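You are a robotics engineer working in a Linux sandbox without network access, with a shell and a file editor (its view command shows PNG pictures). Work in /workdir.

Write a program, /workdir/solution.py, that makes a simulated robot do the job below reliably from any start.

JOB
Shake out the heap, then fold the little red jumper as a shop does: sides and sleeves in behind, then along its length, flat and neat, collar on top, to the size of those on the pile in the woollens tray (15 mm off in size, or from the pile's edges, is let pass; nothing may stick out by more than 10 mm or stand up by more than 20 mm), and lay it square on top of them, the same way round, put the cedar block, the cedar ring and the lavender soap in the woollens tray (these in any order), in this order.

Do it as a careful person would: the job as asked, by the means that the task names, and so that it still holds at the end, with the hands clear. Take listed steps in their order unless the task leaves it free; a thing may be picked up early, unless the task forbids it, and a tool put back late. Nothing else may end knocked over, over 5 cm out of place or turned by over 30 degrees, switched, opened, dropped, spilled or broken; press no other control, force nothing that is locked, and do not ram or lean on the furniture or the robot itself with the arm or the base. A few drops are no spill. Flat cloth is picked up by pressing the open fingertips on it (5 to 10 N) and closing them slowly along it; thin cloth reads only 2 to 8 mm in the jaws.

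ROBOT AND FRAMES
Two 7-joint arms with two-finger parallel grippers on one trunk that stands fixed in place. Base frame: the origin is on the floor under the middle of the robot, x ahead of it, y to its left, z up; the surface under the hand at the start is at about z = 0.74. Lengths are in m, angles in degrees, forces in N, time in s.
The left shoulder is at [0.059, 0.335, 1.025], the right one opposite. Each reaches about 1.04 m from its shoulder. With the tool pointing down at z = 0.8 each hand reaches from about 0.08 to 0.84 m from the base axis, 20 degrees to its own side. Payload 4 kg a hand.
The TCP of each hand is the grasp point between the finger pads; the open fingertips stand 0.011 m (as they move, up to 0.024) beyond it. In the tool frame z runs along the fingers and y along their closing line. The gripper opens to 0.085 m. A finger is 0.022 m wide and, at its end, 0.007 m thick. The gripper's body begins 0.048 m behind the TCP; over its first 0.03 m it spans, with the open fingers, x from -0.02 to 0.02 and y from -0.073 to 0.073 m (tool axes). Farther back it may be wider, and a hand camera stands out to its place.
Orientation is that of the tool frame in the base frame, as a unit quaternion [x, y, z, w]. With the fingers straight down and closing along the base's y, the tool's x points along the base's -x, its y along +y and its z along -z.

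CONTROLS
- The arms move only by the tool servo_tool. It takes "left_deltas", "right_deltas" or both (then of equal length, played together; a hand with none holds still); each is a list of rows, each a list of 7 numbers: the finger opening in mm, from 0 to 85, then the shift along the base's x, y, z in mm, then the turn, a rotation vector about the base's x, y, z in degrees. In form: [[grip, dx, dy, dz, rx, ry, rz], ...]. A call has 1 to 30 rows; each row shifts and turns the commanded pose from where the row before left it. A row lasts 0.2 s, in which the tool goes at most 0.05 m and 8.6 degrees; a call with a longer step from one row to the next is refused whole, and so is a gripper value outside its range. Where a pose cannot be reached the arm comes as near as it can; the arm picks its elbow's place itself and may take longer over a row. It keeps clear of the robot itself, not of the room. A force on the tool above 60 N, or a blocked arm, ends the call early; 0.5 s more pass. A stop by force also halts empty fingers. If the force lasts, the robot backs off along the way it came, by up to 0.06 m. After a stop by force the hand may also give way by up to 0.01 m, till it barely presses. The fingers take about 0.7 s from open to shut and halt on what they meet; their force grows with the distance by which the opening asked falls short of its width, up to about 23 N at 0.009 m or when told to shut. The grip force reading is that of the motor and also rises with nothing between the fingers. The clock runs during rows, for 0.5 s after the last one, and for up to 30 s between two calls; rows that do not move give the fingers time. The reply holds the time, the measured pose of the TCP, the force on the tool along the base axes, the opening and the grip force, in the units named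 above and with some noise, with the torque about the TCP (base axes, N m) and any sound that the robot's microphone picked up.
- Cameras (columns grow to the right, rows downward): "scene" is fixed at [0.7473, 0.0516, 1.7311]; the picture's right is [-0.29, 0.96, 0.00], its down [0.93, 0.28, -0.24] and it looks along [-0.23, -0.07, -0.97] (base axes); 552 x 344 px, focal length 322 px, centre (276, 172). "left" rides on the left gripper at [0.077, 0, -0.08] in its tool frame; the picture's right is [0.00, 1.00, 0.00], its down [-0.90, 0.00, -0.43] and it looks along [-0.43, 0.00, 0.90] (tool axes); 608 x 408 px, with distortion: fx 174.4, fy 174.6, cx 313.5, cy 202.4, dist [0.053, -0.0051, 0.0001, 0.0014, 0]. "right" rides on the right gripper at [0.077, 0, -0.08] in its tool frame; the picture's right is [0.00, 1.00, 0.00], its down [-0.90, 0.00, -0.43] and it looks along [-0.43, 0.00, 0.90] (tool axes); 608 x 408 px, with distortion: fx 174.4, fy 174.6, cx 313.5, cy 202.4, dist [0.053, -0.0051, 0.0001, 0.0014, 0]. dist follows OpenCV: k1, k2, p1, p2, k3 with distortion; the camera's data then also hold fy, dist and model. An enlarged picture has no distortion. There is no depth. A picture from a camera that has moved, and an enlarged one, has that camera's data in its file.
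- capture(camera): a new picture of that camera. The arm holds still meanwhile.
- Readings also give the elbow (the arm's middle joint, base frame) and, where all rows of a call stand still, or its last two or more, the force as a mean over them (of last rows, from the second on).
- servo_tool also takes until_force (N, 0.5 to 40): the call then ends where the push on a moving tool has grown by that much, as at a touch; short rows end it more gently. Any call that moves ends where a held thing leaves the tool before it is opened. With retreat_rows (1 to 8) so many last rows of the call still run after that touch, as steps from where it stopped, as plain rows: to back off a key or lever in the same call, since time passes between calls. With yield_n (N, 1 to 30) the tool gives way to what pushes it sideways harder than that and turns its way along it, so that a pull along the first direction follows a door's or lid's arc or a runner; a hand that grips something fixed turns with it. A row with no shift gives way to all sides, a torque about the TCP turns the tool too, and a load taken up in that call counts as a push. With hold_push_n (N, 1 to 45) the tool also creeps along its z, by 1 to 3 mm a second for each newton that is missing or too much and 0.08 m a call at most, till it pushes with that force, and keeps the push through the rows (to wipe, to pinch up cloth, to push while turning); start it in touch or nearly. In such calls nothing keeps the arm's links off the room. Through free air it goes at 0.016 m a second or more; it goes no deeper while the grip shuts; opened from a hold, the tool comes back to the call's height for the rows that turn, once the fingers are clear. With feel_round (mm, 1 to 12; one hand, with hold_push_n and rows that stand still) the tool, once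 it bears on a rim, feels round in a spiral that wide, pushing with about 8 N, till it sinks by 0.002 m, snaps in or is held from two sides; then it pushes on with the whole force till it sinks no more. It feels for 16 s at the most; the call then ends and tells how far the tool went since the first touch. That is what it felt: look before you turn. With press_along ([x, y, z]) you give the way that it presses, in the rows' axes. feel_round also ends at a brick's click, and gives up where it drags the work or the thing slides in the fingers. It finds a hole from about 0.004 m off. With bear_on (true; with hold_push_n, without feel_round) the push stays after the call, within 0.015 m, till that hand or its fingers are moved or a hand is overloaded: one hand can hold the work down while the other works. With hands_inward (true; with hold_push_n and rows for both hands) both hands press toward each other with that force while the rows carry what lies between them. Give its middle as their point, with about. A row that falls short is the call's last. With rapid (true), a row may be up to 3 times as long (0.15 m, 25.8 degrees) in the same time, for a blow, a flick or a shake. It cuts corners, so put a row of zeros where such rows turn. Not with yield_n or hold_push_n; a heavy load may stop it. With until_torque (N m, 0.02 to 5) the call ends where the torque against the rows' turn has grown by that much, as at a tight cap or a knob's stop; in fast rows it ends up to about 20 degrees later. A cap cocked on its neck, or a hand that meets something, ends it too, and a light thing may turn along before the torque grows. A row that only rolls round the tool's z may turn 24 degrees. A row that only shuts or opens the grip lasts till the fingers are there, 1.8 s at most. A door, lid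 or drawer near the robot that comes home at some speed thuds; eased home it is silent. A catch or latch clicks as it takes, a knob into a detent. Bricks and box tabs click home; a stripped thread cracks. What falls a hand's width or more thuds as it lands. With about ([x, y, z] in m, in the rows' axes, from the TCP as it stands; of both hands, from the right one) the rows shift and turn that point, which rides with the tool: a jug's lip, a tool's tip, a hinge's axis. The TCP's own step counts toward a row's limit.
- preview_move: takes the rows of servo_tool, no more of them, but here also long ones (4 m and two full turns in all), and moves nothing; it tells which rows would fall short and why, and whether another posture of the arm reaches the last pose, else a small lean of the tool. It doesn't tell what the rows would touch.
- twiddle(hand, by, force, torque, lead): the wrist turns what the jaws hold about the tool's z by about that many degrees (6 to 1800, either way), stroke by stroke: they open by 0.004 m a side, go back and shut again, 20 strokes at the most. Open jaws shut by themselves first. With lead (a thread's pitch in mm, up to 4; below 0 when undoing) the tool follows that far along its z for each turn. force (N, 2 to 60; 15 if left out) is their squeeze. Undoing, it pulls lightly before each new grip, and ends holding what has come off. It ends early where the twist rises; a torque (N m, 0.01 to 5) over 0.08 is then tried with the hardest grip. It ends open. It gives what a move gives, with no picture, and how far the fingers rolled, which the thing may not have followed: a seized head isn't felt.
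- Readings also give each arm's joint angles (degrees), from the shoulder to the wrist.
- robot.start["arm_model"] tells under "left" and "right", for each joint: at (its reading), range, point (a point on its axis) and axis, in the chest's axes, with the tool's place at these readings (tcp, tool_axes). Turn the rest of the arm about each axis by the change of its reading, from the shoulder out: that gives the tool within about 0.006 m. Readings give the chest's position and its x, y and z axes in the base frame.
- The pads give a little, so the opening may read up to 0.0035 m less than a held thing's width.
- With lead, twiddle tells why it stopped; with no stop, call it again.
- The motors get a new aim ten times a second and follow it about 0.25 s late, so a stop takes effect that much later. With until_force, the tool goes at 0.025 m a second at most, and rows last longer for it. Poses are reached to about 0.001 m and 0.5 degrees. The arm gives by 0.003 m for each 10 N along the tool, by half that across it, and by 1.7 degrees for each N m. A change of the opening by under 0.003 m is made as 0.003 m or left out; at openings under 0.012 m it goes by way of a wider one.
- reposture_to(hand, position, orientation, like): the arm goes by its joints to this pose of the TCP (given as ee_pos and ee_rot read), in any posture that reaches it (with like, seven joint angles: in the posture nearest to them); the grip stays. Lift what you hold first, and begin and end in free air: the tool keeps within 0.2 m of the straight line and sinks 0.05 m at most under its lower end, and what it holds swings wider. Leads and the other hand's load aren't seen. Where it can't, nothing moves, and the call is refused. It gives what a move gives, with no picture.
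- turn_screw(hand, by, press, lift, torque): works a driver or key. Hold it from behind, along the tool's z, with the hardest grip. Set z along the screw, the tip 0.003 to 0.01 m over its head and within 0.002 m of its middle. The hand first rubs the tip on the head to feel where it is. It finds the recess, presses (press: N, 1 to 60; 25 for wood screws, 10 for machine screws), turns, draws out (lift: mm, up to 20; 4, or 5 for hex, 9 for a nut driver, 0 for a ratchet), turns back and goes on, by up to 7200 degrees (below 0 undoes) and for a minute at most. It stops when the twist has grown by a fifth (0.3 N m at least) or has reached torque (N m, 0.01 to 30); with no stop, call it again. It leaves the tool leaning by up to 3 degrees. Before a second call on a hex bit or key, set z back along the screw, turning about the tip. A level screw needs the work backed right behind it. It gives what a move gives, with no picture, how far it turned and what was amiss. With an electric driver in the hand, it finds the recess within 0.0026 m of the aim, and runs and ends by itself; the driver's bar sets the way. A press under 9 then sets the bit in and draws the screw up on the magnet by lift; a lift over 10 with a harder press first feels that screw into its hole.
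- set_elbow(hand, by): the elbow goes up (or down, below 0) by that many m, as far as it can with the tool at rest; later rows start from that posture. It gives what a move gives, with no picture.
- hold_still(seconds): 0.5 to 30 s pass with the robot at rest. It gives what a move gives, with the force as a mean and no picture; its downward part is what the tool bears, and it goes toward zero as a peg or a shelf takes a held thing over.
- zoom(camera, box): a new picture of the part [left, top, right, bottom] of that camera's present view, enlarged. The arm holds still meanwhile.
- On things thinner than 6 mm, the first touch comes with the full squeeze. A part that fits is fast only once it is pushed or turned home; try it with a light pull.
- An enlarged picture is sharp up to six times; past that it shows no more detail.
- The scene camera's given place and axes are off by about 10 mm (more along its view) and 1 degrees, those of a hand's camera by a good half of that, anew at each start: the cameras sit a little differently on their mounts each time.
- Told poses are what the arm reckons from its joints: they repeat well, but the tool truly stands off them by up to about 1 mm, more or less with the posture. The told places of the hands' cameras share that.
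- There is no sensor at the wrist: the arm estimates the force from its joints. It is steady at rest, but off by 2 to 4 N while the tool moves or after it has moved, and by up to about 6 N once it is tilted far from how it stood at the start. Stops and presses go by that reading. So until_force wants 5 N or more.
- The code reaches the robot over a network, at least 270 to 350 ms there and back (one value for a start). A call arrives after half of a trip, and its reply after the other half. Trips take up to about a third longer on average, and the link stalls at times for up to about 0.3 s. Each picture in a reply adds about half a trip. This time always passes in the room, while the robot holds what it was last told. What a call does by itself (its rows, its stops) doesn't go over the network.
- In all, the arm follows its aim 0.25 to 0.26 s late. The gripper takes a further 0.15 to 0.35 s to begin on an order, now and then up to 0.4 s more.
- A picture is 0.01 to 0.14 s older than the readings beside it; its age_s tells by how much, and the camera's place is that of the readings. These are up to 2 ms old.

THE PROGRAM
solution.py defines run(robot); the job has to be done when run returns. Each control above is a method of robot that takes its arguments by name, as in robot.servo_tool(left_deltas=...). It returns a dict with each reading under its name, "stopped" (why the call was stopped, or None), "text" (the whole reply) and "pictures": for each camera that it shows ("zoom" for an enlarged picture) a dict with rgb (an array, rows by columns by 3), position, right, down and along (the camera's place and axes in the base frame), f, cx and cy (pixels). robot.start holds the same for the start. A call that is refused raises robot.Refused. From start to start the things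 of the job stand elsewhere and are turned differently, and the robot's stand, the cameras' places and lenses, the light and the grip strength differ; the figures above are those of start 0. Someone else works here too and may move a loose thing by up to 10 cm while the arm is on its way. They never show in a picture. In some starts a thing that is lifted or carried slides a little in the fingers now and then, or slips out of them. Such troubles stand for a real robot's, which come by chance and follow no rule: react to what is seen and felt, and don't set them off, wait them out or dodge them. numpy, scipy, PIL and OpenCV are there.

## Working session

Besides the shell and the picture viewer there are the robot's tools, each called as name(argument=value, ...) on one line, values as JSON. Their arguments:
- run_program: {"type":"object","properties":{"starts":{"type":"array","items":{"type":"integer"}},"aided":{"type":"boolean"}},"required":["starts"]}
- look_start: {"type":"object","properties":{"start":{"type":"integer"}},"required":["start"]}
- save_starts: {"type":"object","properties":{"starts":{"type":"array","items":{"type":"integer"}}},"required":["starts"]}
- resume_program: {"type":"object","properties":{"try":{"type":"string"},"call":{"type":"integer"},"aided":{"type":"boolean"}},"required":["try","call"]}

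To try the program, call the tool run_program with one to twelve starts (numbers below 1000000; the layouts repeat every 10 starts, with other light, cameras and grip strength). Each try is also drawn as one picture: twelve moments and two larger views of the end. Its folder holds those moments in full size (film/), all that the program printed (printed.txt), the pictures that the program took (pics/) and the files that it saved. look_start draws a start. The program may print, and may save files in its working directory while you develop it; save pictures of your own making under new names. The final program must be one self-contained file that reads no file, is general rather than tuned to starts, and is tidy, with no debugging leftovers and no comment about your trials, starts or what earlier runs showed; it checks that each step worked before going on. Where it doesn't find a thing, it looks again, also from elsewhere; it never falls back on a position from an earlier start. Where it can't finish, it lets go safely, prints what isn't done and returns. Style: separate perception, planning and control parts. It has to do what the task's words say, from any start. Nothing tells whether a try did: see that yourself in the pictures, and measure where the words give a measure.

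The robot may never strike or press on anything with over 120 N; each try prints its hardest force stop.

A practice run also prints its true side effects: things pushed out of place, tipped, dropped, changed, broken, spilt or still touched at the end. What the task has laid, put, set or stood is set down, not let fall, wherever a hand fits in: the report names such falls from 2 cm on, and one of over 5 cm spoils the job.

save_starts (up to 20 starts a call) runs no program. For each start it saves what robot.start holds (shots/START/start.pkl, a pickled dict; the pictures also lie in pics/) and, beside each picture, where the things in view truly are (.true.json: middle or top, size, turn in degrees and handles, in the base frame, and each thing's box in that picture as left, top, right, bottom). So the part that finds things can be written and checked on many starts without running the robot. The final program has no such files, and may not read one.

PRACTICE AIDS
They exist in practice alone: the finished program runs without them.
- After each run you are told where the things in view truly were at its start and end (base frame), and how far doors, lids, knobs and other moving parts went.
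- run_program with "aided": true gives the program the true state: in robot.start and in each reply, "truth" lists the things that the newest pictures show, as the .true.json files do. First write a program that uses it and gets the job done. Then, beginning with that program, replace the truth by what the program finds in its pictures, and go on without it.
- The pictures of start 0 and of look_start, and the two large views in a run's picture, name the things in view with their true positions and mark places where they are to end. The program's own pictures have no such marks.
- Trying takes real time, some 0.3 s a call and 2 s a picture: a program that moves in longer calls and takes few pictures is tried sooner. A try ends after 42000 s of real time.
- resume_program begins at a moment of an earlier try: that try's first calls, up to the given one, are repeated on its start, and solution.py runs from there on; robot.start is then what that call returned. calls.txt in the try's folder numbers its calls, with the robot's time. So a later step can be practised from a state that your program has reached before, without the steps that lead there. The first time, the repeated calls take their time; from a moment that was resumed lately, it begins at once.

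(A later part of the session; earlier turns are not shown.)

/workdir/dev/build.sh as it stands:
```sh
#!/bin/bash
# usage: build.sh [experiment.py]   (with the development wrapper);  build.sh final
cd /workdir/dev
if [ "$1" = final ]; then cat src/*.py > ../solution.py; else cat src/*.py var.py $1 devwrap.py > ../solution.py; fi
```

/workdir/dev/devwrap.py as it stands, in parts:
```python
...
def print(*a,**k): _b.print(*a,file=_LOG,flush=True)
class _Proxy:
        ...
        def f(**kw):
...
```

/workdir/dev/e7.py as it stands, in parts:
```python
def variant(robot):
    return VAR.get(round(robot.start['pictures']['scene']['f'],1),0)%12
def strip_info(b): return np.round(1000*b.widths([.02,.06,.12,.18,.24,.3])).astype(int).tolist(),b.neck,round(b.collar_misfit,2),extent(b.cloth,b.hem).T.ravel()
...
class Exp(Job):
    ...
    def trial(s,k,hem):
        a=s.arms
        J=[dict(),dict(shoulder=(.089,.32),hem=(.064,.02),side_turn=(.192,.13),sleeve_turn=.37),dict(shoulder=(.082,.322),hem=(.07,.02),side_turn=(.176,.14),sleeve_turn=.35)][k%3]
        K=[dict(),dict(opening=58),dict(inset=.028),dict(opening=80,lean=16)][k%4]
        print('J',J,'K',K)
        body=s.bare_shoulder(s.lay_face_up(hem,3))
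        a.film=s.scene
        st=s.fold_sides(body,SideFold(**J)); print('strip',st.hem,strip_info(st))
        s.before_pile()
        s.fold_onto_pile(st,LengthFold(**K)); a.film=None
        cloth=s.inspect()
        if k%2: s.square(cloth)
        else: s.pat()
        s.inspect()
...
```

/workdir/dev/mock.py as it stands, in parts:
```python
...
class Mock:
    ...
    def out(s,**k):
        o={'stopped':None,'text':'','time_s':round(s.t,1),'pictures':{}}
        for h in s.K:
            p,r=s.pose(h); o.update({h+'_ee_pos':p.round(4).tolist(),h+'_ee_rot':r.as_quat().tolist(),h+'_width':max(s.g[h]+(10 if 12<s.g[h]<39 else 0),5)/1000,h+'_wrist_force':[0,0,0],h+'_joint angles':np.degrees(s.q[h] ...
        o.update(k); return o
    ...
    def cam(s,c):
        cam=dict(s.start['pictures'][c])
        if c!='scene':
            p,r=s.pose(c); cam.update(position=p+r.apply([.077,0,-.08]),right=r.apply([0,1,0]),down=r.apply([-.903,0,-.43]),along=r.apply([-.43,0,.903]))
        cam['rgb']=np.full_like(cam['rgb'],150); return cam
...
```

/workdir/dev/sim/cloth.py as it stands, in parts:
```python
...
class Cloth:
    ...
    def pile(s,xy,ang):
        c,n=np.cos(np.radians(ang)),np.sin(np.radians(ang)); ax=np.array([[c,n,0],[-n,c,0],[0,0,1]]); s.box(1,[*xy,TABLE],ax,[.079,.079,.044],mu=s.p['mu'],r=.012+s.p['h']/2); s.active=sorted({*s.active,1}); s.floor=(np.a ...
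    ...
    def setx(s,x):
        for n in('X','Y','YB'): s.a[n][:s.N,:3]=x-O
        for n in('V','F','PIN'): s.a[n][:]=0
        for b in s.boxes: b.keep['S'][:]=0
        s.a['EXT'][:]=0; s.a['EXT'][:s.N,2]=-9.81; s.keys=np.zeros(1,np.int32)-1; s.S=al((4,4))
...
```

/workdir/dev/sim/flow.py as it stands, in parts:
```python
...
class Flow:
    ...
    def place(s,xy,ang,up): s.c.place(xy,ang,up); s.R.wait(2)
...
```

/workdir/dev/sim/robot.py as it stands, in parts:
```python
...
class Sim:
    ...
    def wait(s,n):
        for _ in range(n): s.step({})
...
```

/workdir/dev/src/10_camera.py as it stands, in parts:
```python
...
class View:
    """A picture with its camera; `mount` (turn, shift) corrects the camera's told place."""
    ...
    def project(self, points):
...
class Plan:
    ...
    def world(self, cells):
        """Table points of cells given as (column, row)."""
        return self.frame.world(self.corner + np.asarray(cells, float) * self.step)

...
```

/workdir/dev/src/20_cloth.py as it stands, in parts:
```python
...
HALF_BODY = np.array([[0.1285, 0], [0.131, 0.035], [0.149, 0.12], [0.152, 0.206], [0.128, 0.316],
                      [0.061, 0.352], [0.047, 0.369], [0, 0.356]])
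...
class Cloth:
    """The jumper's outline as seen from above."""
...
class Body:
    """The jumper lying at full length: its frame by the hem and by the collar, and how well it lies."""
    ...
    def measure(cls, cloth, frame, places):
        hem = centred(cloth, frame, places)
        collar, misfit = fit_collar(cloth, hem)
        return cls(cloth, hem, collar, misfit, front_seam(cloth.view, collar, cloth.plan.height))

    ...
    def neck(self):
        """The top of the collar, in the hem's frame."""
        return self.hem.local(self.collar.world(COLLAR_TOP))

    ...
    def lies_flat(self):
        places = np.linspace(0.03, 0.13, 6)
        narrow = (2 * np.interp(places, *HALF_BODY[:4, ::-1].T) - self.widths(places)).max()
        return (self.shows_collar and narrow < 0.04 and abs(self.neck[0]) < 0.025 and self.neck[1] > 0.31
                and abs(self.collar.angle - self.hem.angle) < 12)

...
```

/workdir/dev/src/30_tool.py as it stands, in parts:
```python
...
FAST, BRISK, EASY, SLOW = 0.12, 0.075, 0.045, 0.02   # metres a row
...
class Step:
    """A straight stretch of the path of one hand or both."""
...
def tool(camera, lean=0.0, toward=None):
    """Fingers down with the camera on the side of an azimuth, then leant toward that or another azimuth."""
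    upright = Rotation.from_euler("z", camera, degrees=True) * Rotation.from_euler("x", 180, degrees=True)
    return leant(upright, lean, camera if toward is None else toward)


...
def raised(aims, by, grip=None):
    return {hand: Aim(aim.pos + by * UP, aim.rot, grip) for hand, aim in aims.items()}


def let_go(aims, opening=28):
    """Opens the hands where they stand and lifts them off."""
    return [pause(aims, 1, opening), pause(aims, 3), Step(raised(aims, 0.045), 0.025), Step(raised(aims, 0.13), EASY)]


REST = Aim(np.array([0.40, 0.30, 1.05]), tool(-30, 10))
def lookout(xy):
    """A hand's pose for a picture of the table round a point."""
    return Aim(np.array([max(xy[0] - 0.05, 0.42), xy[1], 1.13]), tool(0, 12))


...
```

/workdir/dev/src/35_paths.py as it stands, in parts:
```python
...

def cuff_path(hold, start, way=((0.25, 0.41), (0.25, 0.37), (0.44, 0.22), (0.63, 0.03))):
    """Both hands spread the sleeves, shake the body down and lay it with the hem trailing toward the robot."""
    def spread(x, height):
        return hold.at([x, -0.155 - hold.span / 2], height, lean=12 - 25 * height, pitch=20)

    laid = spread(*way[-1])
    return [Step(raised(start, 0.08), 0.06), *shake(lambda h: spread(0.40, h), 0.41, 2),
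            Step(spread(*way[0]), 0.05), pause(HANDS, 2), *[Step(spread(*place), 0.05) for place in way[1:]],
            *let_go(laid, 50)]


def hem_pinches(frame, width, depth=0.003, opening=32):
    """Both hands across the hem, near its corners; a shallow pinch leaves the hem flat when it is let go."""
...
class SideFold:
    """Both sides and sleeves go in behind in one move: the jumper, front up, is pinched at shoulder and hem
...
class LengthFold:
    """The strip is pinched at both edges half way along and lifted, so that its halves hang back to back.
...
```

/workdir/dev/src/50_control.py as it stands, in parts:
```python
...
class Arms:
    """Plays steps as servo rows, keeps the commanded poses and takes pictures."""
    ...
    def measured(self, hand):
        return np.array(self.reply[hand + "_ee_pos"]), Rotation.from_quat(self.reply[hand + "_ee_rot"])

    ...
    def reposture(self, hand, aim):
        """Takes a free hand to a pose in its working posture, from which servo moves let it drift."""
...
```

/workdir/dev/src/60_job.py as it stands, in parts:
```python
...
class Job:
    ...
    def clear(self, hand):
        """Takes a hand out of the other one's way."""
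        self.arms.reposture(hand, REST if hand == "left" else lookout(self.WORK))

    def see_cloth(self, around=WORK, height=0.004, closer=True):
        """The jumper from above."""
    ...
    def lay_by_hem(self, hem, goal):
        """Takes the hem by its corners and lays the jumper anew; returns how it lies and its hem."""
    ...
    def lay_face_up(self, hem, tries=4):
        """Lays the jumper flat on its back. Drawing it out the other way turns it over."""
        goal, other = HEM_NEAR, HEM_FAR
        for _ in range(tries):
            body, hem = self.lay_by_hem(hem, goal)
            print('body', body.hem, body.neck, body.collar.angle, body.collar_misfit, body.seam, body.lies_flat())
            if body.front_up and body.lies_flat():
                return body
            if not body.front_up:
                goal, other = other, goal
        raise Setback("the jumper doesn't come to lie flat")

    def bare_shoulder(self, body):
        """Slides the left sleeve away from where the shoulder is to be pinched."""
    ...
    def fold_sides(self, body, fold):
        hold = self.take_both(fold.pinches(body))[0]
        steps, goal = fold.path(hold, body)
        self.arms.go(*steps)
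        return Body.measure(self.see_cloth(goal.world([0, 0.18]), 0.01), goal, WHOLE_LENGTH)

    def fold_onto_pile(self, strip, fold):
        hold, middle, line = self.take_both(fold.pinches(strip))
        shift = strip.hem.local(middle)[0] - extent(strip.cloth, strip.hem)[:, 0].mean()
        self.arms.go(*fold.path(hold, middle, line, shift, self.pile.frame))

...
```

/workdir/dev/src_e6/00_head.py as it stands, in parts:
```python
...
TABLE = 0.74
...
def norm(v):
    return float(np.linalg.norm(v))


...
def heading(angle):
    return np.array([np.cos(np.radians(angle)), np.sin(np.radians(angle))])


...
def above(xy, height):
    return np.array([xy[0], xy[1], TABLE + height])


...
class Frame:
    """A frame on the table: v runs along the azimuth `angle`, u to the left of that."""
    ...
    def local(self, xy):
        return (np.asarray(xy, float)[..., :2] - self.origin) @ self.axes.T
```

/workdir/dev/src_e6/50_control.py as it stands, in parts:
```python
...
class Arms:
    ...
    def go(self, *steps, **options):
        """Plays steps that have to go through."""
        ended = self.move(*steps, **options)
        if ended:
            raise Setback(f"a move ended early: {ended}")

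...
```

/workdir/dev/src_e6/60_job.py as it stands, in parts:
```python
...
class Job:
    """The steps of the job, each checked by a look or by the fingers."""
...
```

View /tmp/a.png

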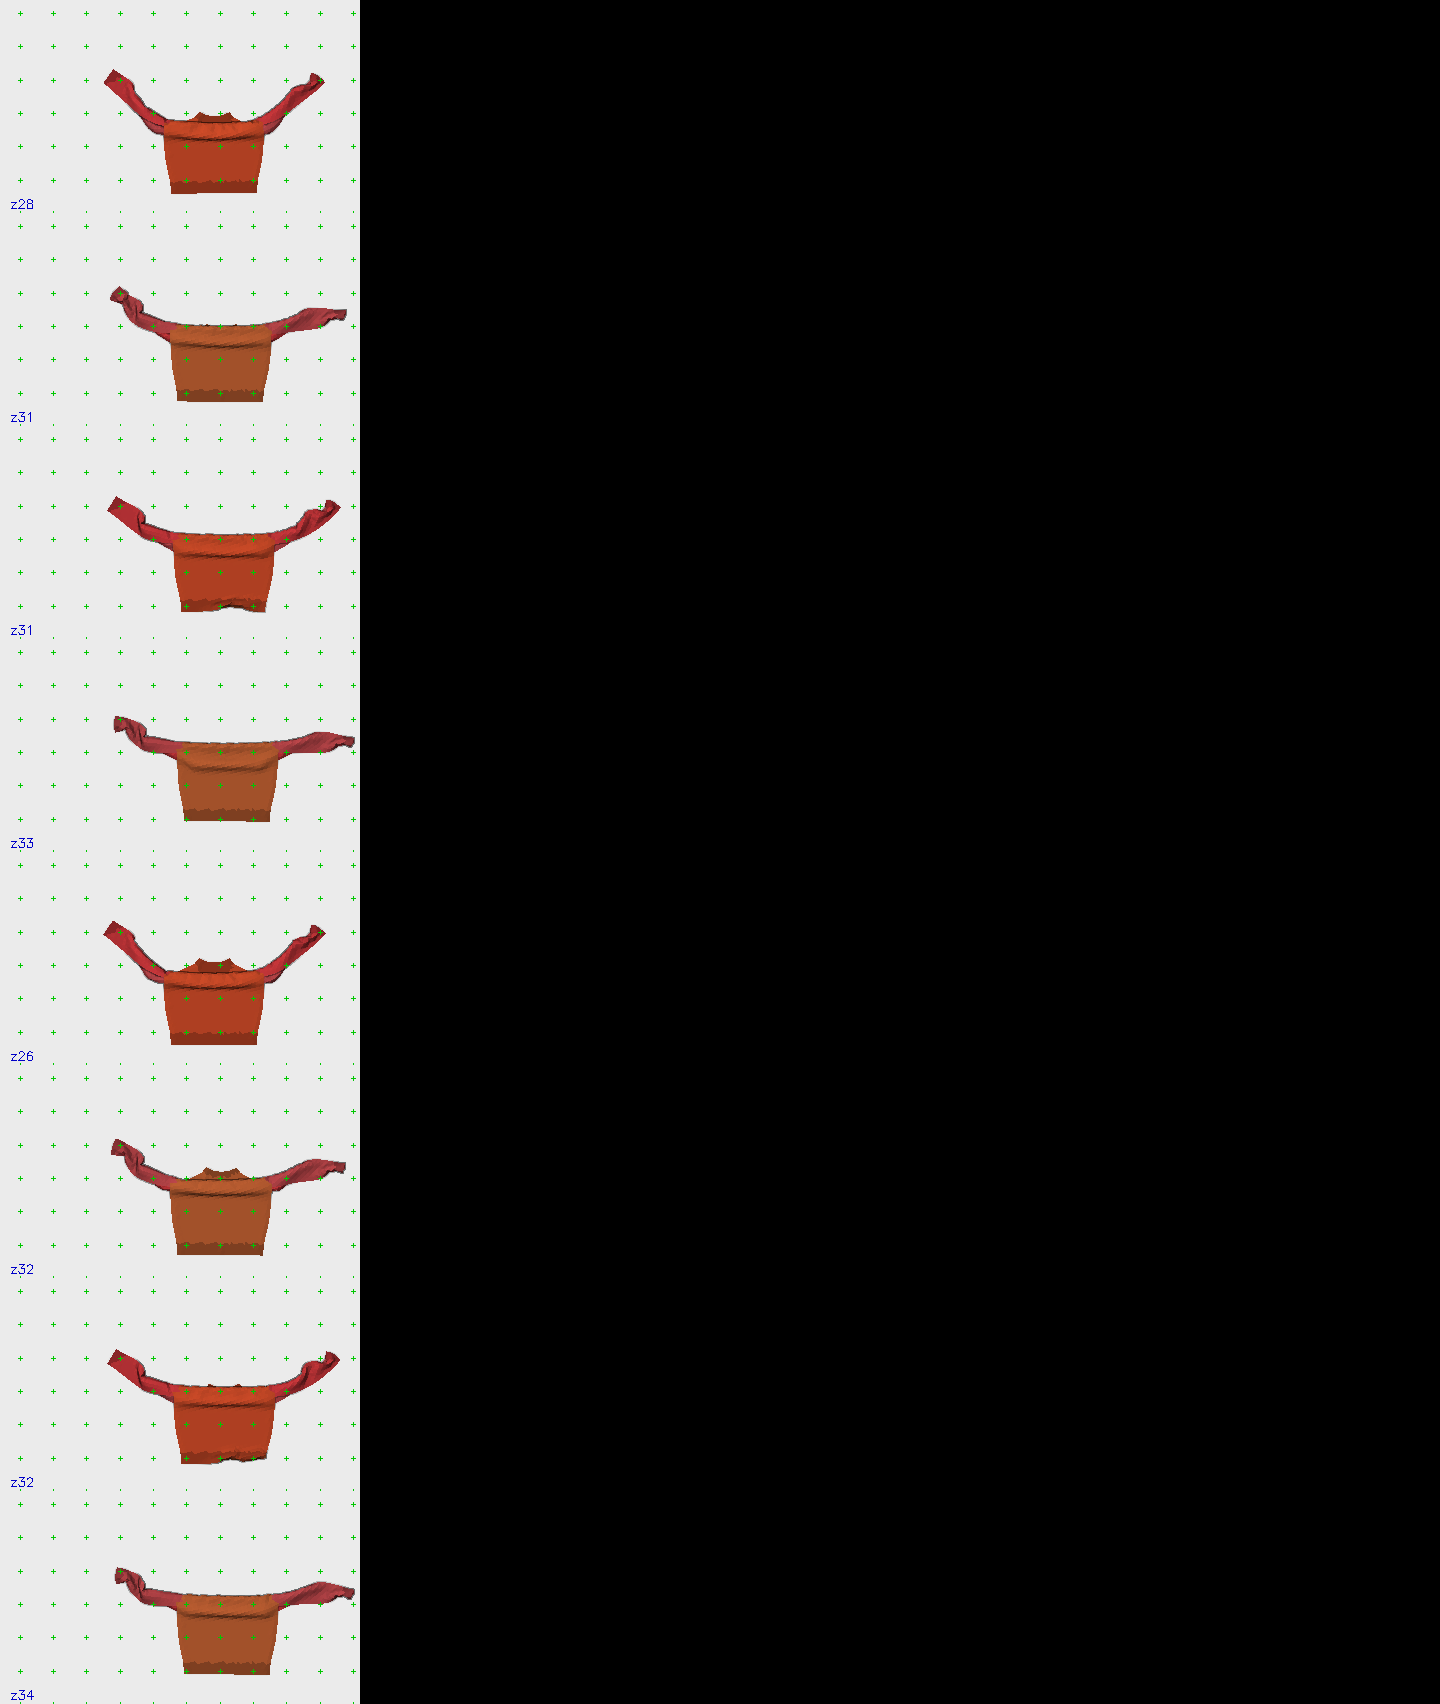

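```bash
cd /workdir/dev
python - <<'E'
p='src/35_paths.py'; s=open(p).read()
s=s.replace("way=((0.25, 0.41), (0.25, 0.37), (0.44, 0.22), (0.63, 0.03))","way=((0.29, 0.41), (0.29, 0.36), (0.49, 0.22), (0.655, 0.03))").replace("[x, -0.155 - hold.span / 2]","[x, -0.16 - hold.span / 2]")
open(p,'w').write(s)
p='src/30_tool.py'; s=open(p).read()
s=s.replace("Step(raised(aims, 0.13), EASY)]","Step(raised(aims, 0.13, 85), EASY)]").replace("xy[1], 1.13]), tool(0, 12))","xy[1], 1.12]), tool(0, 7))")
open(p,'w').write(s)
p='src/20_cloth.py'; s=open(p).read()
s=s.replace("self.neck[1] > 0.31","self.neck[1] > 0.30")
open(p,'w').write(s)
p='e7.py'; s=open(p).read()
s=s.replace("        print('J',J,'K',K)\n","        hem_pinches.__defaults__=((0.003,32),(0.009,42))[(k//2)%2]\n        print('J',J,'K',K,hem_pinches.__defaults__)\n")
open(p,'w').write(s)
E
cat > dry.py <<'E'
# ---- dry run: synthetic cloth pictures, hands kept above the real heap
import inspect as _ins
_rng=np.random.default_rng(0); _n={}
def _body(r,l):
    """outline with sleeves: 't' trailing, 'n' aside, 'f' folded"""
    def half(m):
        if m=='f': return np.array([[0,0],[.08,0],[.085,.1],[.088,.22],[.085,.28],[.082,.338],[.061,.352],[.047,.369],[0,.356]])
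        sl={'t':[[.20,.25],[.16,.43],[.11,.43],[.11,.326]],'n':[[.30,.33],[.27,.37],[.17,.3],[.128,.316]]}[m]
        return np.vstack([[[0,0]],HALF_BODY[:4],sl,HALF_BODY[5:]])
    return np.vstack([half(r),half(l)[::-1]*[-1,1]])
def _see(s,around=Job.WORK,height=0.004,closer=True):
    a=s.arms; fr=_ins.stack()[1]; who=fr.function; i=_n[who]=_n.get(who,-1)+1; R=lambda m:_rng.uniform(-m,m); V=fr.frame.f_locals
    if norm(a.aim["left"].pos - REST.pos) > 0.01: a.go(Step({"left": REST}, FAST))
    s.clear('left'); a.reposture('right',lookout(around))
    p,r=a.measured('right'); cam=dict(a.robot.start['pictures']['right']); cam.update(position=p+r.apply([.077,0,-.08]),right=r.apply([0,1,0]),down=r.apply([-.903,0,-.43]),along=r.apply([-.43,0,.903]))
    jog=lambda f:Frame(f.origin+[R(.006),R(.006)],f.angle+R(3))
    if who=='grab_heap': P=np.array([.46,-.32])+0.08*heading(np.arange(0,360,30)).T
    elif who=='draw_out':
        e=-.88+R(.03); x=.46+R(.06); P=np.array([[.44,-.18],[.48,-.18],[.52,-.5],[x+.02,e],[x-.02,e],[.4,-.5]])
    elif who=='find_the_hem':
        TH=np.array([[0,0],[.1285,0],[.14,.1],[.25,.18],[.38,.18],[.38,.21],[0,.206]]); P=Frame(np.array([.32+R(.03),-.52+R(.03)]),R(14)).world(np.vstack([TH,TH[::-1]*[-1,1]]))
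    elif who=='lay_by_hem': P=jog(V['goal']).world(_body('t','t'))
    elif who=='bare_shoulder': P=V['body'].hem.world(_body('n','n'))
    elif who=='fold_sides': P=jog(V['goal']).world(_body('f','f'))
    im=np.full_like(cam['rgb'],150); v=View(cam); P=np.vstack([np.linspace(a_,b,10) for a_,b in zip(P,np.roll(P,-1,0))])
    cv2.fillPoly(im,[np.clip(v.project([above(x,.004) for x in P]),-3000,3000).round().astype(np.int32)],(120,40,20))
    cam['rgb']=im; print('see',who,i); return Cloth(View(cam),height)
def front_seam(view,frame,h):
    _n['seam']=_n.get('seam',0)+1; return 0.03 if _n['seam']>_n['k']%2 else 0
Exp.see_cloth=_see
Arms.holds=lambda s,h:True
_tips_at=tips_at
def _high(xy,height,rot,opening=0): return _tips_at(xy,max(height,DRY) if xy[1]<-0.13 else height,rot,opening)
DRY=0.115
_fth=Exp.find_the_hem
def _fth2(s):
    global tips_at,_rng; _n['k']=variant(s.robot); _rng=np.random.default_rng(_n['k']); tips_at=_high; return _fth(s)
Exp.find_the_hem=_fth2; Exp.put_things=lambda s:None; Exp.pat=lambda s:None
def extent(cloth,frame,_e=extent): return _e(cloth,frame) if cloth.area>0.02 and cloth.plan.height<0.05 else np.array([[-.09,-.09],[.09,.09]])
E
./build.sh "e7.py dry.py"; for k in 0 1; do OMP_NUM_THREADS=1 python mock.py $k q; grep -v "^\[" /tmp/log.txt | cut -c1-220; done
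```

```text
EXC KeyError: 'folded jumper'
awake 67.25 t 197.15
variant 0
Box(frame=Frame(origin=array([0.44, 0.02]), angle=2), size=array([0.171, 0.176])) Box(frame=Frame(origin=array([0.42, 0.05]), angle=2), size=array([0.27, 0.29])) {'left': array([0., 0., 0., 0., 0., 0.]), 'right': array([
see grab_heap 0
see draw_out 0
strand End(xy=array([ 0.461, -0.199]), angle=90.48167736157892, width=np.float64(0.0480487443457632)) End(xy=array([ 0.433, -0.853]), angle=-95.02885253650004, width=np.float64(0.04886712141174125)) 0.6542077382940614
see find_the_hem 0
hem (Frame(origin=array([ 0.295, -0.549]), angle=10.065991033234639), 0.2574631041528087)
J {} K {} (0.003, 32)
see lay_by_hem 0
hem (Frame(origin=array([ 0.311, -0.321]), angle=-7.083285999752562), 0.2554496036403266)
body Frame(origin=array([ 0.309, -0.324]), angle=np.float64(-6.543522124117865)) [-0.001  0.358] -6.738928775776006 0.0405094139277935 0.03 True
see bare_shoulder 0
sleeve Frame(origin=array([ 0.308, -0.322]), angle=np.float64(-7.1443404721943855)) [0.002 0.358] -6.612652545687634 0.04525916278362274 0.03 True
see fold_sides 0
strip Frame(origin=array([ 0.305, -0.257]), angle=np.float64(-20.273695604483418)) ([161, 168, 171, 174, 173, 169], array([0.   , 0.353]), np.float64(0.22), array([-0.088,  0.088, -0.   ,  0.364]))
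Traceback (most recent call last):
  File "/workdir/solution.py", line 1429, in run
    try: _run(p)
         ~~~~^^^
  File "/workdir/solution.py", line 1349, in run
    try: job.trial(k,job.find_the_hem())
         ~~~~~~~~~^^^^^^^^^^^^^^^^^^^^^^
  File "/workdir/solution.py", line 1339, in trial
    cloth=s.inspect()
  File "/workdir/solution.py", line 1311, in inspect
    print('final',s.robot.truth['little red jumper'],s.robot.truth['folded jumper'])
                                                     ~~~~~~~~~~~~~^^^^^^^^^^^^^^^^^
KeyError: 'folded jumper'

real 1
EXC KeyError: 'folded jumper'
awake 82.45 t 226.05000000000004
variant 1
Box(frame=Frame(origin=array([0.44, 0.02]), angle=2), size=array([0.171, 0.176])) Box(frame=Frame(origin=array([0.42, 0.05]), angle=2), size=array([0.27, 0.29])) {'left': array([0., 0., 0., 0., 0., 0.]), 'right': array([
see grab_heap 0
see draw_out 0
strand End(xy=array([ 0.461, -0.199]), angle=90.48167736157892, width=np.float64(0.0480487443457632)) End(xy=array([ 0.511, -0.86 ]), angle=-82.35441998054988, width=np.float64(0.04668531760965085)) 0.6629035743269662
see find_the_hem 0
hem (Frame(origin=array([ 0.298, -0.491]), angle=-6.044092162241114), 0.25642542775629723)
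J {'shoulder': (0.089, 0.32), 'hem': (0.064, 0.02), 'side_turn': (0.192, 0.13), 'sleeve_turn': 0.37} K {'opening': 58} (0.003, 32)
see lay_by_hem 0
hem (Frame(origin=array([ 0.304, -0.32 ]), angle=-9.183919250844355), 0.2537528324965064)
body Frame(origin=array([ 0.303, -0.321]), angle=np.float64(-8.57947375599318)) [-0.     0.358] -8.660191901567192 0.015814155340194702 0 True
see lay_by_hem 1
hem (Frame(origin=array([ 0.679, -0.394]), angle=-177.97863505964398), 0.25515877409957904)
body Frame(origin=array([ 0.682, -0.396]), angle=np.float64(-178.5328805312405)) [0.001 0.359] -178.79941932593434 0.09965326637029648 0.03 True
see bare_shoulder 0
sleeve Frame(origin=array([ 0.683, -0.395]), angle=np.float64(-178.3887553702466)) [-0.     0.358] -178.4255335801369 0.0653463751077652 0.03 True
see fold_sides 0
strip Frame(origin=array([ 0.372, -0.537]), angle=np.float64(61.73667177180167)) ([162, 167, 171, 174, 174, 168], array([-0.   ,  0.353]), np.float64(0.18), array([-0.087,  0.088, -0.   ,  0.364]))
Traceback (most recent call last):
  File "/workdir/solution.py", line 1429, in run
    try: _run(p)
         ~~~~^^^
  File "/workdir/solution.py", line 1349, in run
    try: job.trial(k,job.find_the_hem())
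         ~~~~~~~~~^^^^^^^^^^^^^^^^^^^^^^
  File "/workdir/solution.py", line 1339, in trial
    cloth=s.inspect()
  File "/workdir/solution.py", line 1311, in inspect
    print('final',s.robot.truth['little red jumper'],s.robot.truth['folded jumper'])
                                                     ~~~~~~~~~~~~~^^^^^^^^^^^^^^^^^
KeyError: 'folded jumper'

real 2
```

```bash
cd /workdir/dev; sed -i "s/s.robot.truth\['little red jumper'\],s.robot.truth\['folded jumper'\]/s.robot.truth.get('little red jumper'),s.robot.truth.get('folded jumper')/" e7.py
./build.sh "e7.py dry.py"; for k in 0 1; do OMP_NUM_THREADS=1 python mock.py $k q; grep -v "^\[" /tmp/log.txt | cut -c1-220 | tail -4; done
```

```text
awake 67.25 t 208.2
final {'name': 'little red jumper', 'own_corners': [], 'neck': 0, 'lies_open': 1, 'top_z': 0.75} None
final {'name': 'little red jumper', 'own_corners': [], 'neck': 0, 'lies_open': 1, 'top_z': 0.75} None
left over None
real 1
awake 82.45 t 244.8
extent [-0.09  0.09 -0.09  0.09]
final {'name': 'little red jumper', 'own_corners': [], 'neck': 0, 'lies_open': 1, 'top_z': 0.75} None
left over None
real 2
```

run_program(starts=[0,1,2,3,4,5], aided=true)

```text
start 0: the program ran to its end; ended at 274 s after 104 calls; force stops 0; side effects: none; picture: runs/012_start0/film.png
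truly, at the start (base frame, m): little red jumper middle [0.471, -0.312, 0.764], its own corners (two of the hem, then the upper outer ends) [[0.484, -0.216, 0.745], [0.559, -0.398, 0.743], [0.496, -0.355, 0.748], [0.416, -0.318, 0.743]], the middle of its top edge [0.537, -0.288, 0.741], 20% lying open; cedar block middle [0.666, 0.179, 0.75], turned -82.0 degrees; woollens tray top [0.415, 0.075, 0.745], turned -88.0 degrees; cedar ring middle [0.631, -0.098, 0.748], turned 74.0 degrees; lavender soap middle [0.717, -0.227, 0.75], turned -65.0 degrees; folded jumper middle [0.435, 0.045, 0.783], turned -87.0 degrees; folded jumper middle [0.439, 0.053, 0.758], turned -90.0 degrees; woollens tray middle [0.415, 0.075, 0.751], turned -88.0 degrees
truly, at the end (base frame, m): little red jumper middle [0.471, -0.312, 0.764], its own corners (two of the hem, then the upper outer ends) [[0.484, -0.216, 0.745], [0.559, -0.398, 0.743], [0.496, -0.355, 0.748], [0.416, -0.318, 0.743]], the middle of its top edge [0.537, -0.288, 0.741], 20% lying open; cedar block middle [0.666, 0.179, 0.75], turned -82.0 degrees; woollens tray top [0.415, 0.075, 0.745], turned -88.0 degrees; cedar ring middle [0.631, -0.098, 0.748], turned 74.0 degrees; lavender soap middle [0.624, 0.001, 0.75], turned -115.0 degrees; folded jumper middle [0.435, 0.045, 0.783], turned -87.0 degrees; folded jumper middle [0.439, 0.053, 0.758], turned -90.0 degrees; woollens tray middle [0.415, 0.075, 0.751], turned -88.0 degrees

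start 1: the program ran to its end; ended at 293 s after 104 calls; force stops 0; side effects: none; picture: runs/012_start1/film.png
truly, at the start (base frame, m): little red jumper middle [0.471, -0.312, 0.764], its own corners (two of the hem, then the upper outer ends) [[0.484, -0.216, 0.745], [0.559, -0.398, 0.743], [0.496, -0.355, 0.748], [0.416, -0.318, 0.743]], the middle of its top edge [0.537, -0.288, 0.741], 20% lying open; cedar block middle [0.66, 0.085, 0.75], turned -47.0 degrees; woollens tray top [0.418, 0.028, 0.745], turned -93.0 degrees; cedar ring middle [0.698, -0.065, 0.748], turned 66.0 degrees; lavender soap middle [0.693, 0.004, 0.75], turned -81.0 degrees; folded jumper middle [0.435, -0.004, 0.783], turned -92.0 degrees; folded jumper middle [0.444, 0.004, 0.758], turned -95.0 degrees; woollens tray middle [0.418, 0.028, 0.751], turned -93.0 degrees
truly, at the end (base frame, m): little red jumper middle [0.471, -0.312, 0.764], its own corners (two of the hem, then the upper outer ends) [[0.484, -0.216, 0.745], [0.559, -0.398, 0.743], [0.496, -0.355, 0.748], [0.416, -0.318, 0.743]], the middle of its top edge [0.537, -0.288, 0.741], 20% lying open; cedar block middle [0.66, 0.085, 0.75], turned -47.0 degrees; woollens tray top [0.418, 0.028, 0.745], turned -93.0 degrees; cedar ring middle [0.698, -0.065, 0.748], turned 66.0 degrees; lavender soap middle [0.693, 0.004, 0.75], turned -81.0 degrees; folded jumper middle [0.435, -0.004, 0.783], turned -92.0 degrees; folded jumper middle [0.444, 0.004, 0.758], turned -95.0 degrees; woollens tray middle [0.418, 0.028, 0.751], turned -93.0 degrees

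start 2: the program ran to its end; ended at 253 s after 91 calls; force stops 0; side effects: none; picture: runs/012_start2/film.png
truly, at the start (base frame, m): little red jumper middle [0.464, -0.33, 0.763], its own corners (two of the hem, then the upper outer ends) [[0.377, -0.369, 0.742], [0.375, -0.301, 0.743], [0.463, -0.256, 0.753], [0.527, -0.364, 0.745]], the middle of its top edge [0.486, -0.276, 0.742], 20% lying open; cedar block middle [0.716, 0.087, 0.75], turned -68.0 degrees; woollens tray top [0.417, 0.051, 0.745], turned -93.0 degrees; cedar ring middle [0.626, -0.067, 0.748], turned 59.0 degrees; lavender soap middle [0.699, -0.081, 0.75], turned -91.0 degrees; folded jumper middle [0.434, 0.019, 0.783], turned -92.0 degrees; folded jumper middle [0.443, 0.027, 0.758], turned -95.0 degrees; woollens tray middle [0.417, 0.051, 0.751], turned -93.0 degrees
truly, at the end (base frame, m): little red jumper middle [0.464, -0.33, 0.763], its own corners (two of the hem, then the upper outer ends) [[0.377, -0.369, 0.742], [0.375, -0.301, 0.743], [0.463, -0.256, 0.753], [0.527, -0.364, 0.745]], the middle of its top edge [0.486, -0.276, 0.742], 20% lying open; cedar block middle [0.716, 0.087, 0.75], turned -68.0 degrees; woollens tray top [0.417, 0.051, 0.745], turned -93.0 degrees; cedar ring middle [0.626, -0.067, 0.748], turned 59.0 degrees; lavender soap middle [0.699, -0.081, 0.75], turned -91.0 degrees; folded jumper middle [0.434, 0.019, 0.783], turned -92.0 degrees; folded jumper middle [0.443, 0.027, 0.758], turned -95.0 degrees; woollens tray middle [0.417, 0.051, 0.751], turned -93.0 degrees

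start 3: the program ran to its end; ended at 319 s after 115 calls; force stops 0; side effects: none; picture: runs/012_start3/film.png
truly, at the start (base frame, m): little red jumper middle [0.464, -0.33, 0.763], its own corners (two of the hem, then the upper outer ends) [[0.377, -0.369, 0.742], [0.375, -0.301, 0.743], [0.463, -0.256, 0.753], [0.527, -0.364, 0.745]], the middle of its top edge [0.486, -0.276, 0.742], 20% lying open; cedar block middle [0.713, 0.145, 0.75], turned -75.0 degrees; woollens tray top [0.429, 0.034, 0.745], turned -88.0 degrees; cedar ring middle [0.747, -0.148, 0.748], turned 127.0 degrees; lavender soap middle [0.632, -0.105, 0.75], turned -85.0 degrees; folded jumper middle [0.449, 0.005, 0.783], turned -87.0 degrees; folded jumper middle [0.453, 0.013, 0.758], turned -90.0 degrees; woollens tray middle [0.429, 0.034, 0.751], turned -88.0 degrees
truly, at the end (base frame, m): little red jumper middle [0.464, -0.33, 0.763], its own corners (two of the hem, then the upper outer ends) [[0.377, -0.369, 0.742], [0.375, -0.301, 0.743], [0.463, -0.256, 0.753], [0.527, -0.364, 0.745]], the middle of its top edge [0.486, -0.276, 0.742], 20% lying open; cedar block middle [0.713, 0.145, 0.75], turned -75.0 degrees; woollens tray top [0.429, 0.034, 0.745], turned -88.0 degrees; cedar ring middle [0.638, 0.0, 0.748], turned 83.0 degrees; lavender soap middle [0.632, -0.105, 0.75], turned -85.0 degrees; folded jumper middle [0.449, 0.005, 0.783], turned -87.0 degrees; folded jumper middle [0.453, 0.013, 0.758], turned -90.0 degrees; woollens tray middle [0.429, 0.034, 0.751], turned -88.0 degrees

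start 4: the program ran to its end; ended at 266 s after 104 calls; force stops 0; side effects: none; picture: runs/012_start4/film.png
truly, at the start (base frame, m): little red jumper middle [0.464, -0.33, 0.763], its own corners (two of the hem, then the upper outer ends) [[0.377, -0.369, 0.742], [0.375, -0.301, 0.743], [0.463, -0.256, 0.753], [0.527, -0.364, 0.745]], the middle of its top edge [0.486, -0.276, 0.742], 20% lying open; cedar block middle [0.733, 0.167, 0.75], turned -85.0 degrees; woollens tray top [0.412, 0.092, 0.745], turned -91.0 degrees; cedar ring middle [0.624, 0.024, 0.748], turned 102.0 degrees; lavender soap middle [0.7, -0.191, 0.75], turned -79.0 degrees; folded jumper middle [0.43, 0.061, 0.783], turned -89.0 degrees; folded jumper middle [0.437, 0.069, 0.758], turned -92.0 degrees; woollens tray middle [0.412, 0.092, 0.751], turned -91.0 degrees
truly, at the end (base frame, m): little red jumper middle [0.464, -0.33, 0.763], its own corners (two of the hem, then the upper outer ends) [[0.377, -0.369, 0.742], [0.375, -0.301, 0.743], [0.463, -0.256, 0.753], [0.527, -0.364, 0.745]], the middle of its top edge [0.486, -0.276, 0.742], 20% lying open; cedar block middle [0.733, 0.167, 0.75], turned -85.0 degrees; woollens tray top [0.412, 0.092, 0.745], turned -91.0 degrees; cedar ring middle [0.624, 0.024, 0.748], turned 102.0 degrees; lavender soap middle [0.617, 0.121, 0.75], turned -115.0 degrees; folded jumper middle [0.43, 0.061, 0.783], turned -89.0 degrees; folded jumper middle [0.437, 0.069, 0.758], turned -92.0 degrees; woollens tray middle [0.412, 0.092, 0.751], turned -91.0 degrees

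start 5: the program ran to its end; ended at 322 s after 117 calls; force stops 0; side effects: none; picture: runs/012_start5/film.png
truly, at the start (base frame, m): little red jumper middle [0.459, -0.318, 0.764], its own corners (two of the hem, then the upper outer ends) [[0.446, -0.414, 0.745], [0.371, -0.232, 0.743], [0.435, -0.275, 0.748], [0.514, -0.312, 0.743]], the middle of its top edge [0.393, -0.342, 0.741], 20% lying open; cedar block middle [0.636, 0.142, 0.75], turned -99.0 degrees; woollens tray top [0.413, 0.005, 0.745], turned -93.0 degrees; cedar ring middle [0.697, 0.074, 0.748], turned 53.0 degrees; lavender soap middle [0.679, -0.115, 0.75], turned -91.0 degrees; folded jumper middle [0.431, -0.026, 0.783], turned -91.0 degrees; folded jumper middle [0.438, -0.018, 0.758], turned -94.0 degrees; woollens tray middle [0.413, 0.005, 0.751], turned -93.0 degrees
truly, at the end (base frame, m): little red jumper middle [0.459, -0.318, 0.764], its own corners (two of the hem, then the upper outer ends) [[0.446, -0.414, 0.745], [0.371, -0.232, 0.743], [0.435, -0.275, 0.748], [0.514, -0.312, 0.743]], the middle of its top edge [0.393, -0.342, 0.741], 20% lying open; cedar block middle [0.636, 0.142, 0.75], turned -99.0 degrees; woollens tray top [0.413, 0.005, 0.745], turned -93.0 degrees; cedar ring middle [0.697, 0.074, 0.748], turned 53.0 degrees; lavender soap middle [0.621, -0.059, 0.75], turned -116.0 degrees; folded jumper middle [0.431, -0.026, 0.783], turned -91.0 degrees; folded jumper middle [0.438, -0.018, 0.758], turned -94.0 degrees; woollens tray middle [0.413, 0.005, 0.751], turned -93.0 degrees
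```

```bash
cd /workdir/runs; for k in 0 1 2 3 4 5; do echo == $k; grep -v "^\[" 012_start$k/log.txt | grep -v "^Box\|^final\|^strand\|^hem\|^body\|^sleeve" | cut -c1-330; done
```

```text
== 0
variant 0
see grab_heap 0
see draw_out 0
see find_the_hem 0
J {} K {} (0.003, 32)
see lay_by_hem 0
see bare_shoulder 0
see fold_sides 0
strip Frame(origin=array([ 0.305, -0.258]), angle=np.float64(-20.05905891236004)) ([163, 166, 170, 173, 174, 168], array([-0.001,  0.353]), np.float64(0.22), array([-0.088,  0.087, -0.   ,  0.364]))
left over None
real 578
== 1
variant 1
see grab_heap 0
see draw_out 0
see find_the_hem 0
J {'shoulder': (0.089, 0.32), 'hem': (0.064, 0.02), 'side_turn': (0.192, 0.13), 'sleeve_turn': 0.37} K {'opening': 58} (0.003, 32)
see lay_by_hem 0
see lay_by_hem 1
see bare_shoulder 0
see fold_sides 0
strip Frame(origin=array([ 0.371, -0.537]), angle=np.float64(61.7120584426798)) ([163, 166, 172, 173, 173, 168], array([0.   , 0.353]), np.float64(0.2), array([-0.087,  0.087, -0.001,  0.364]))
extent [-0.09  0.09 -0.09  0.09]
left over None
real 605
== 2
variant 2
see grab_heap 0
see draw_out 0
see find_the_hem 0
J {'shoulder': (0.082, 0.322), 'hem': (0.07, 0.02), 'side_turn': (0.176, 0.14), 'sleeve_turn': 0.35} K {'inset': 0.028} (0.009, 42)
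see lay_by_hem 0
see bare_shoulder 0
see fold_sides 0
strip Frame(origin=array([ 0.302, -0.261]), angle=np.float64(-21.596184866836584)) ([161, 167, 171, 176, 173, 167], array([-0.   ,  0.353]), np.float64(0.22), array([-0.087,  0.088, -0.001,  0.365]))
left over None
real 541
== 3
variant 3
see grab_heap 0
see draw_out 0
see find_the_hem 0
J {} K {'opening': 80, 'lean': 16} (0.009, 42)
see lay_by_hem 0
see lay_by_hem 1
see bare_shoulder 0
see fold_sides 0
strip Frame(origin=array([ 0.371, -0.535]), angle=np.float64(60.45127015143976)) ([163, 166, 169, 173, 174, 168], array([0.001, 0.353]), np.float64(0.18), array([-0.088,  0.087, -0.   ,  0.364]))
extent [-0.09  0.09 -0.09  0.09]
left over None
real 646
== 4
variant 4
see grab_heap 0
see draw_out 0
see find_the_hem 0
J {'shoulder': (0.089, 0.32), 'hem': (0.064, 0.02), 'side_turn': (0.192, 0.13), 'sleeve_turn': 0.37} K {} (0.003, 32)
see lay_by_hem 0
see bare_shoulder 0
see fold_sides 0
strip Frame(origin=array([ 0.31 , -0.262]), angle=np.float64(-19.757001310380204)) ([162, 168, 172, 175, 172, 167], array([0.   , 0.352]), np.float64(0.2), array([-0.087,  0.087,  0.   ,  0.363]))
left over None
real 558
== 5
variant 5
see grab_heap 0
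see draw_out 0
see find_the_hem 0
J {'shoulder': (0.082, 0.322), 'hem': (0.07, 0.02), 'side_turn': (0.176, 0.14), 'sleeve_turn': 0.35} K {'opening': 58} (0.003, 32)
see lay_by_hem 0
see lay_by_hem 1
see bare_shoulder 0
see fold_sides 0
strip Frame(origin=array([ 0.368, -0.536]), angle=np.float64(62.96850908691337)) ([163, 167, 171, 174, 173, 169], array([-0.   ,  0.353]), np.float64(0.17), array([-0.087,  0.087, -0.   ,  0.366]))
extent [-0.09  0.09 -0.09  0.09]
left over None
real 654
```

```bash
cd /workdir/dev
python - <<'E'
p='e7.py'; s=open(p).read()
s=s.replace("        body=s.bare_shoulder(s.lay_face_up(hem,3))\n","""        goal, other = HEM_NEAR, HEM_FAR
        for n in range(3):
            body, hem = s.lay_by_hem(hem, goal)
            print('body', body.hem, body.neck, body.collar.angle, body.collar_misfit, body.seam, body.lies_flat())
            if body.front_up and body.lies_flat(): break
            if not body.front_up: goal, other = other, goal
        try: body=s.bare_shoulder(body)
        except Setback as e: print('SETBACK',e); body=Body.measure(s.see_cloth(body.hem.world([0, 0.2])), body.hem, BELOW_ARMS)
""")
open(p,'w').write(s)
E
./build.sh "e7.py dry.py"; for k in 0 1; do OMP_NUM_THREADS=1 python mock.py $k q; grep -v "^\[" /tmp/log.txt | cut -c1-220 | tail -2; done
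./build.sh e7.py; rm -rf src_e7; cp -r src src_e7
cat > sim/r1.py <<'E'
# random search over the fold's parameters; results go to /tmp/r1/*.pkl
from flow import *
import os
def metrics(L):
    c=L.c; q=L.job.pile.frame.local(c.x); c.top((.0,1.,-.9,.3),.002); z=c.z[cv2.erode((c.ids>=0).astype(np.uint8),np.ones((7,7)))>0]-TABLE-.056
    return dict(u=(q[:,0].min(),q[:,0].max()),v=(q[:,1].min(),q[:,1].max()),h=(np.median(z),np.percentile(z,95),z.max()))
def one(i):
    rng=np.random.default_rng(i); U=rng.uniform; L=Flow(); j=L.job; out=dict(i=i)
    try:
        up=i%2==0; ang=U(-10,10); xy=np.array([.36,-.5])+U(-.03,.03,2); L.place(xy,ang,up)
        body=j.bare_shoulder(j.lay_face_up((Frame(xy,ang),.257))); x0=L.c.x.copy(); out['flat']=x0; out['trials']=[]
    except Exception: return
    for n in range(4):
        su,hu=U(.078,.092),U(.05,.075); s0=2*su+U(0,.025)
        J=dict(shoulder=(su,.322),hem=(hu,.02),side_turn=(s0,2*hu+U(-.01,.015)),sleeve_turn=s0+2*su+U(-.02,.02),sleeve_shift=U(0,.07),speed=U(.03,.06),pull=U(.002,.01),opening=U(30,56))
        K=dict(top=U(.15,.175),inset=U(.012,.035),opening=U(50,80),lean=U(5,30),speed=U(.025,.05))
        L=Flow(); j=L.job; L.c.setx(x0); L.R.H.calm=0; L.R.wait(2); t=dict(J=J,K=K)
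        try:
            st=j.fold_sides(body,SideFold(**J)); t['strip']=strip_info(st); t['xs']=L.c.x.copy(); t['frame']=(st.hem.origin,st.hem.angle)
            L.c.pile(j.pile.frame.origin,j.pile.frame.angle); j.fold_onto_pile(st,LengthFold(**K)); t.update(metrics(L)); t['xp']=L.c.x.copy()
        except Exception as e: t['err']=str(e)
        out['trials'].append(t)
    pickle.dump(out,open(f'/tmp/r1/{i}.pkl','wb'))
if __name__=='__main__':
    os.makedirs('/tmp/r1',exist_ok=True); t0=time.time()
    with mp.Pool(2) as p:
        for _ in p.imap_unordered(one,range(400)):
            if time.time()-t0>7000: break
E
cd sim; OMP_NUM_THREADS=1 nohup nice -n 19 python r1.py > /tmp/r1.log 2>&1 &
sleep 1
```

```text
awake 67.25 t 208.2
left over None
real 2
awake 82.45 t 244.8
left over None
real 2
```

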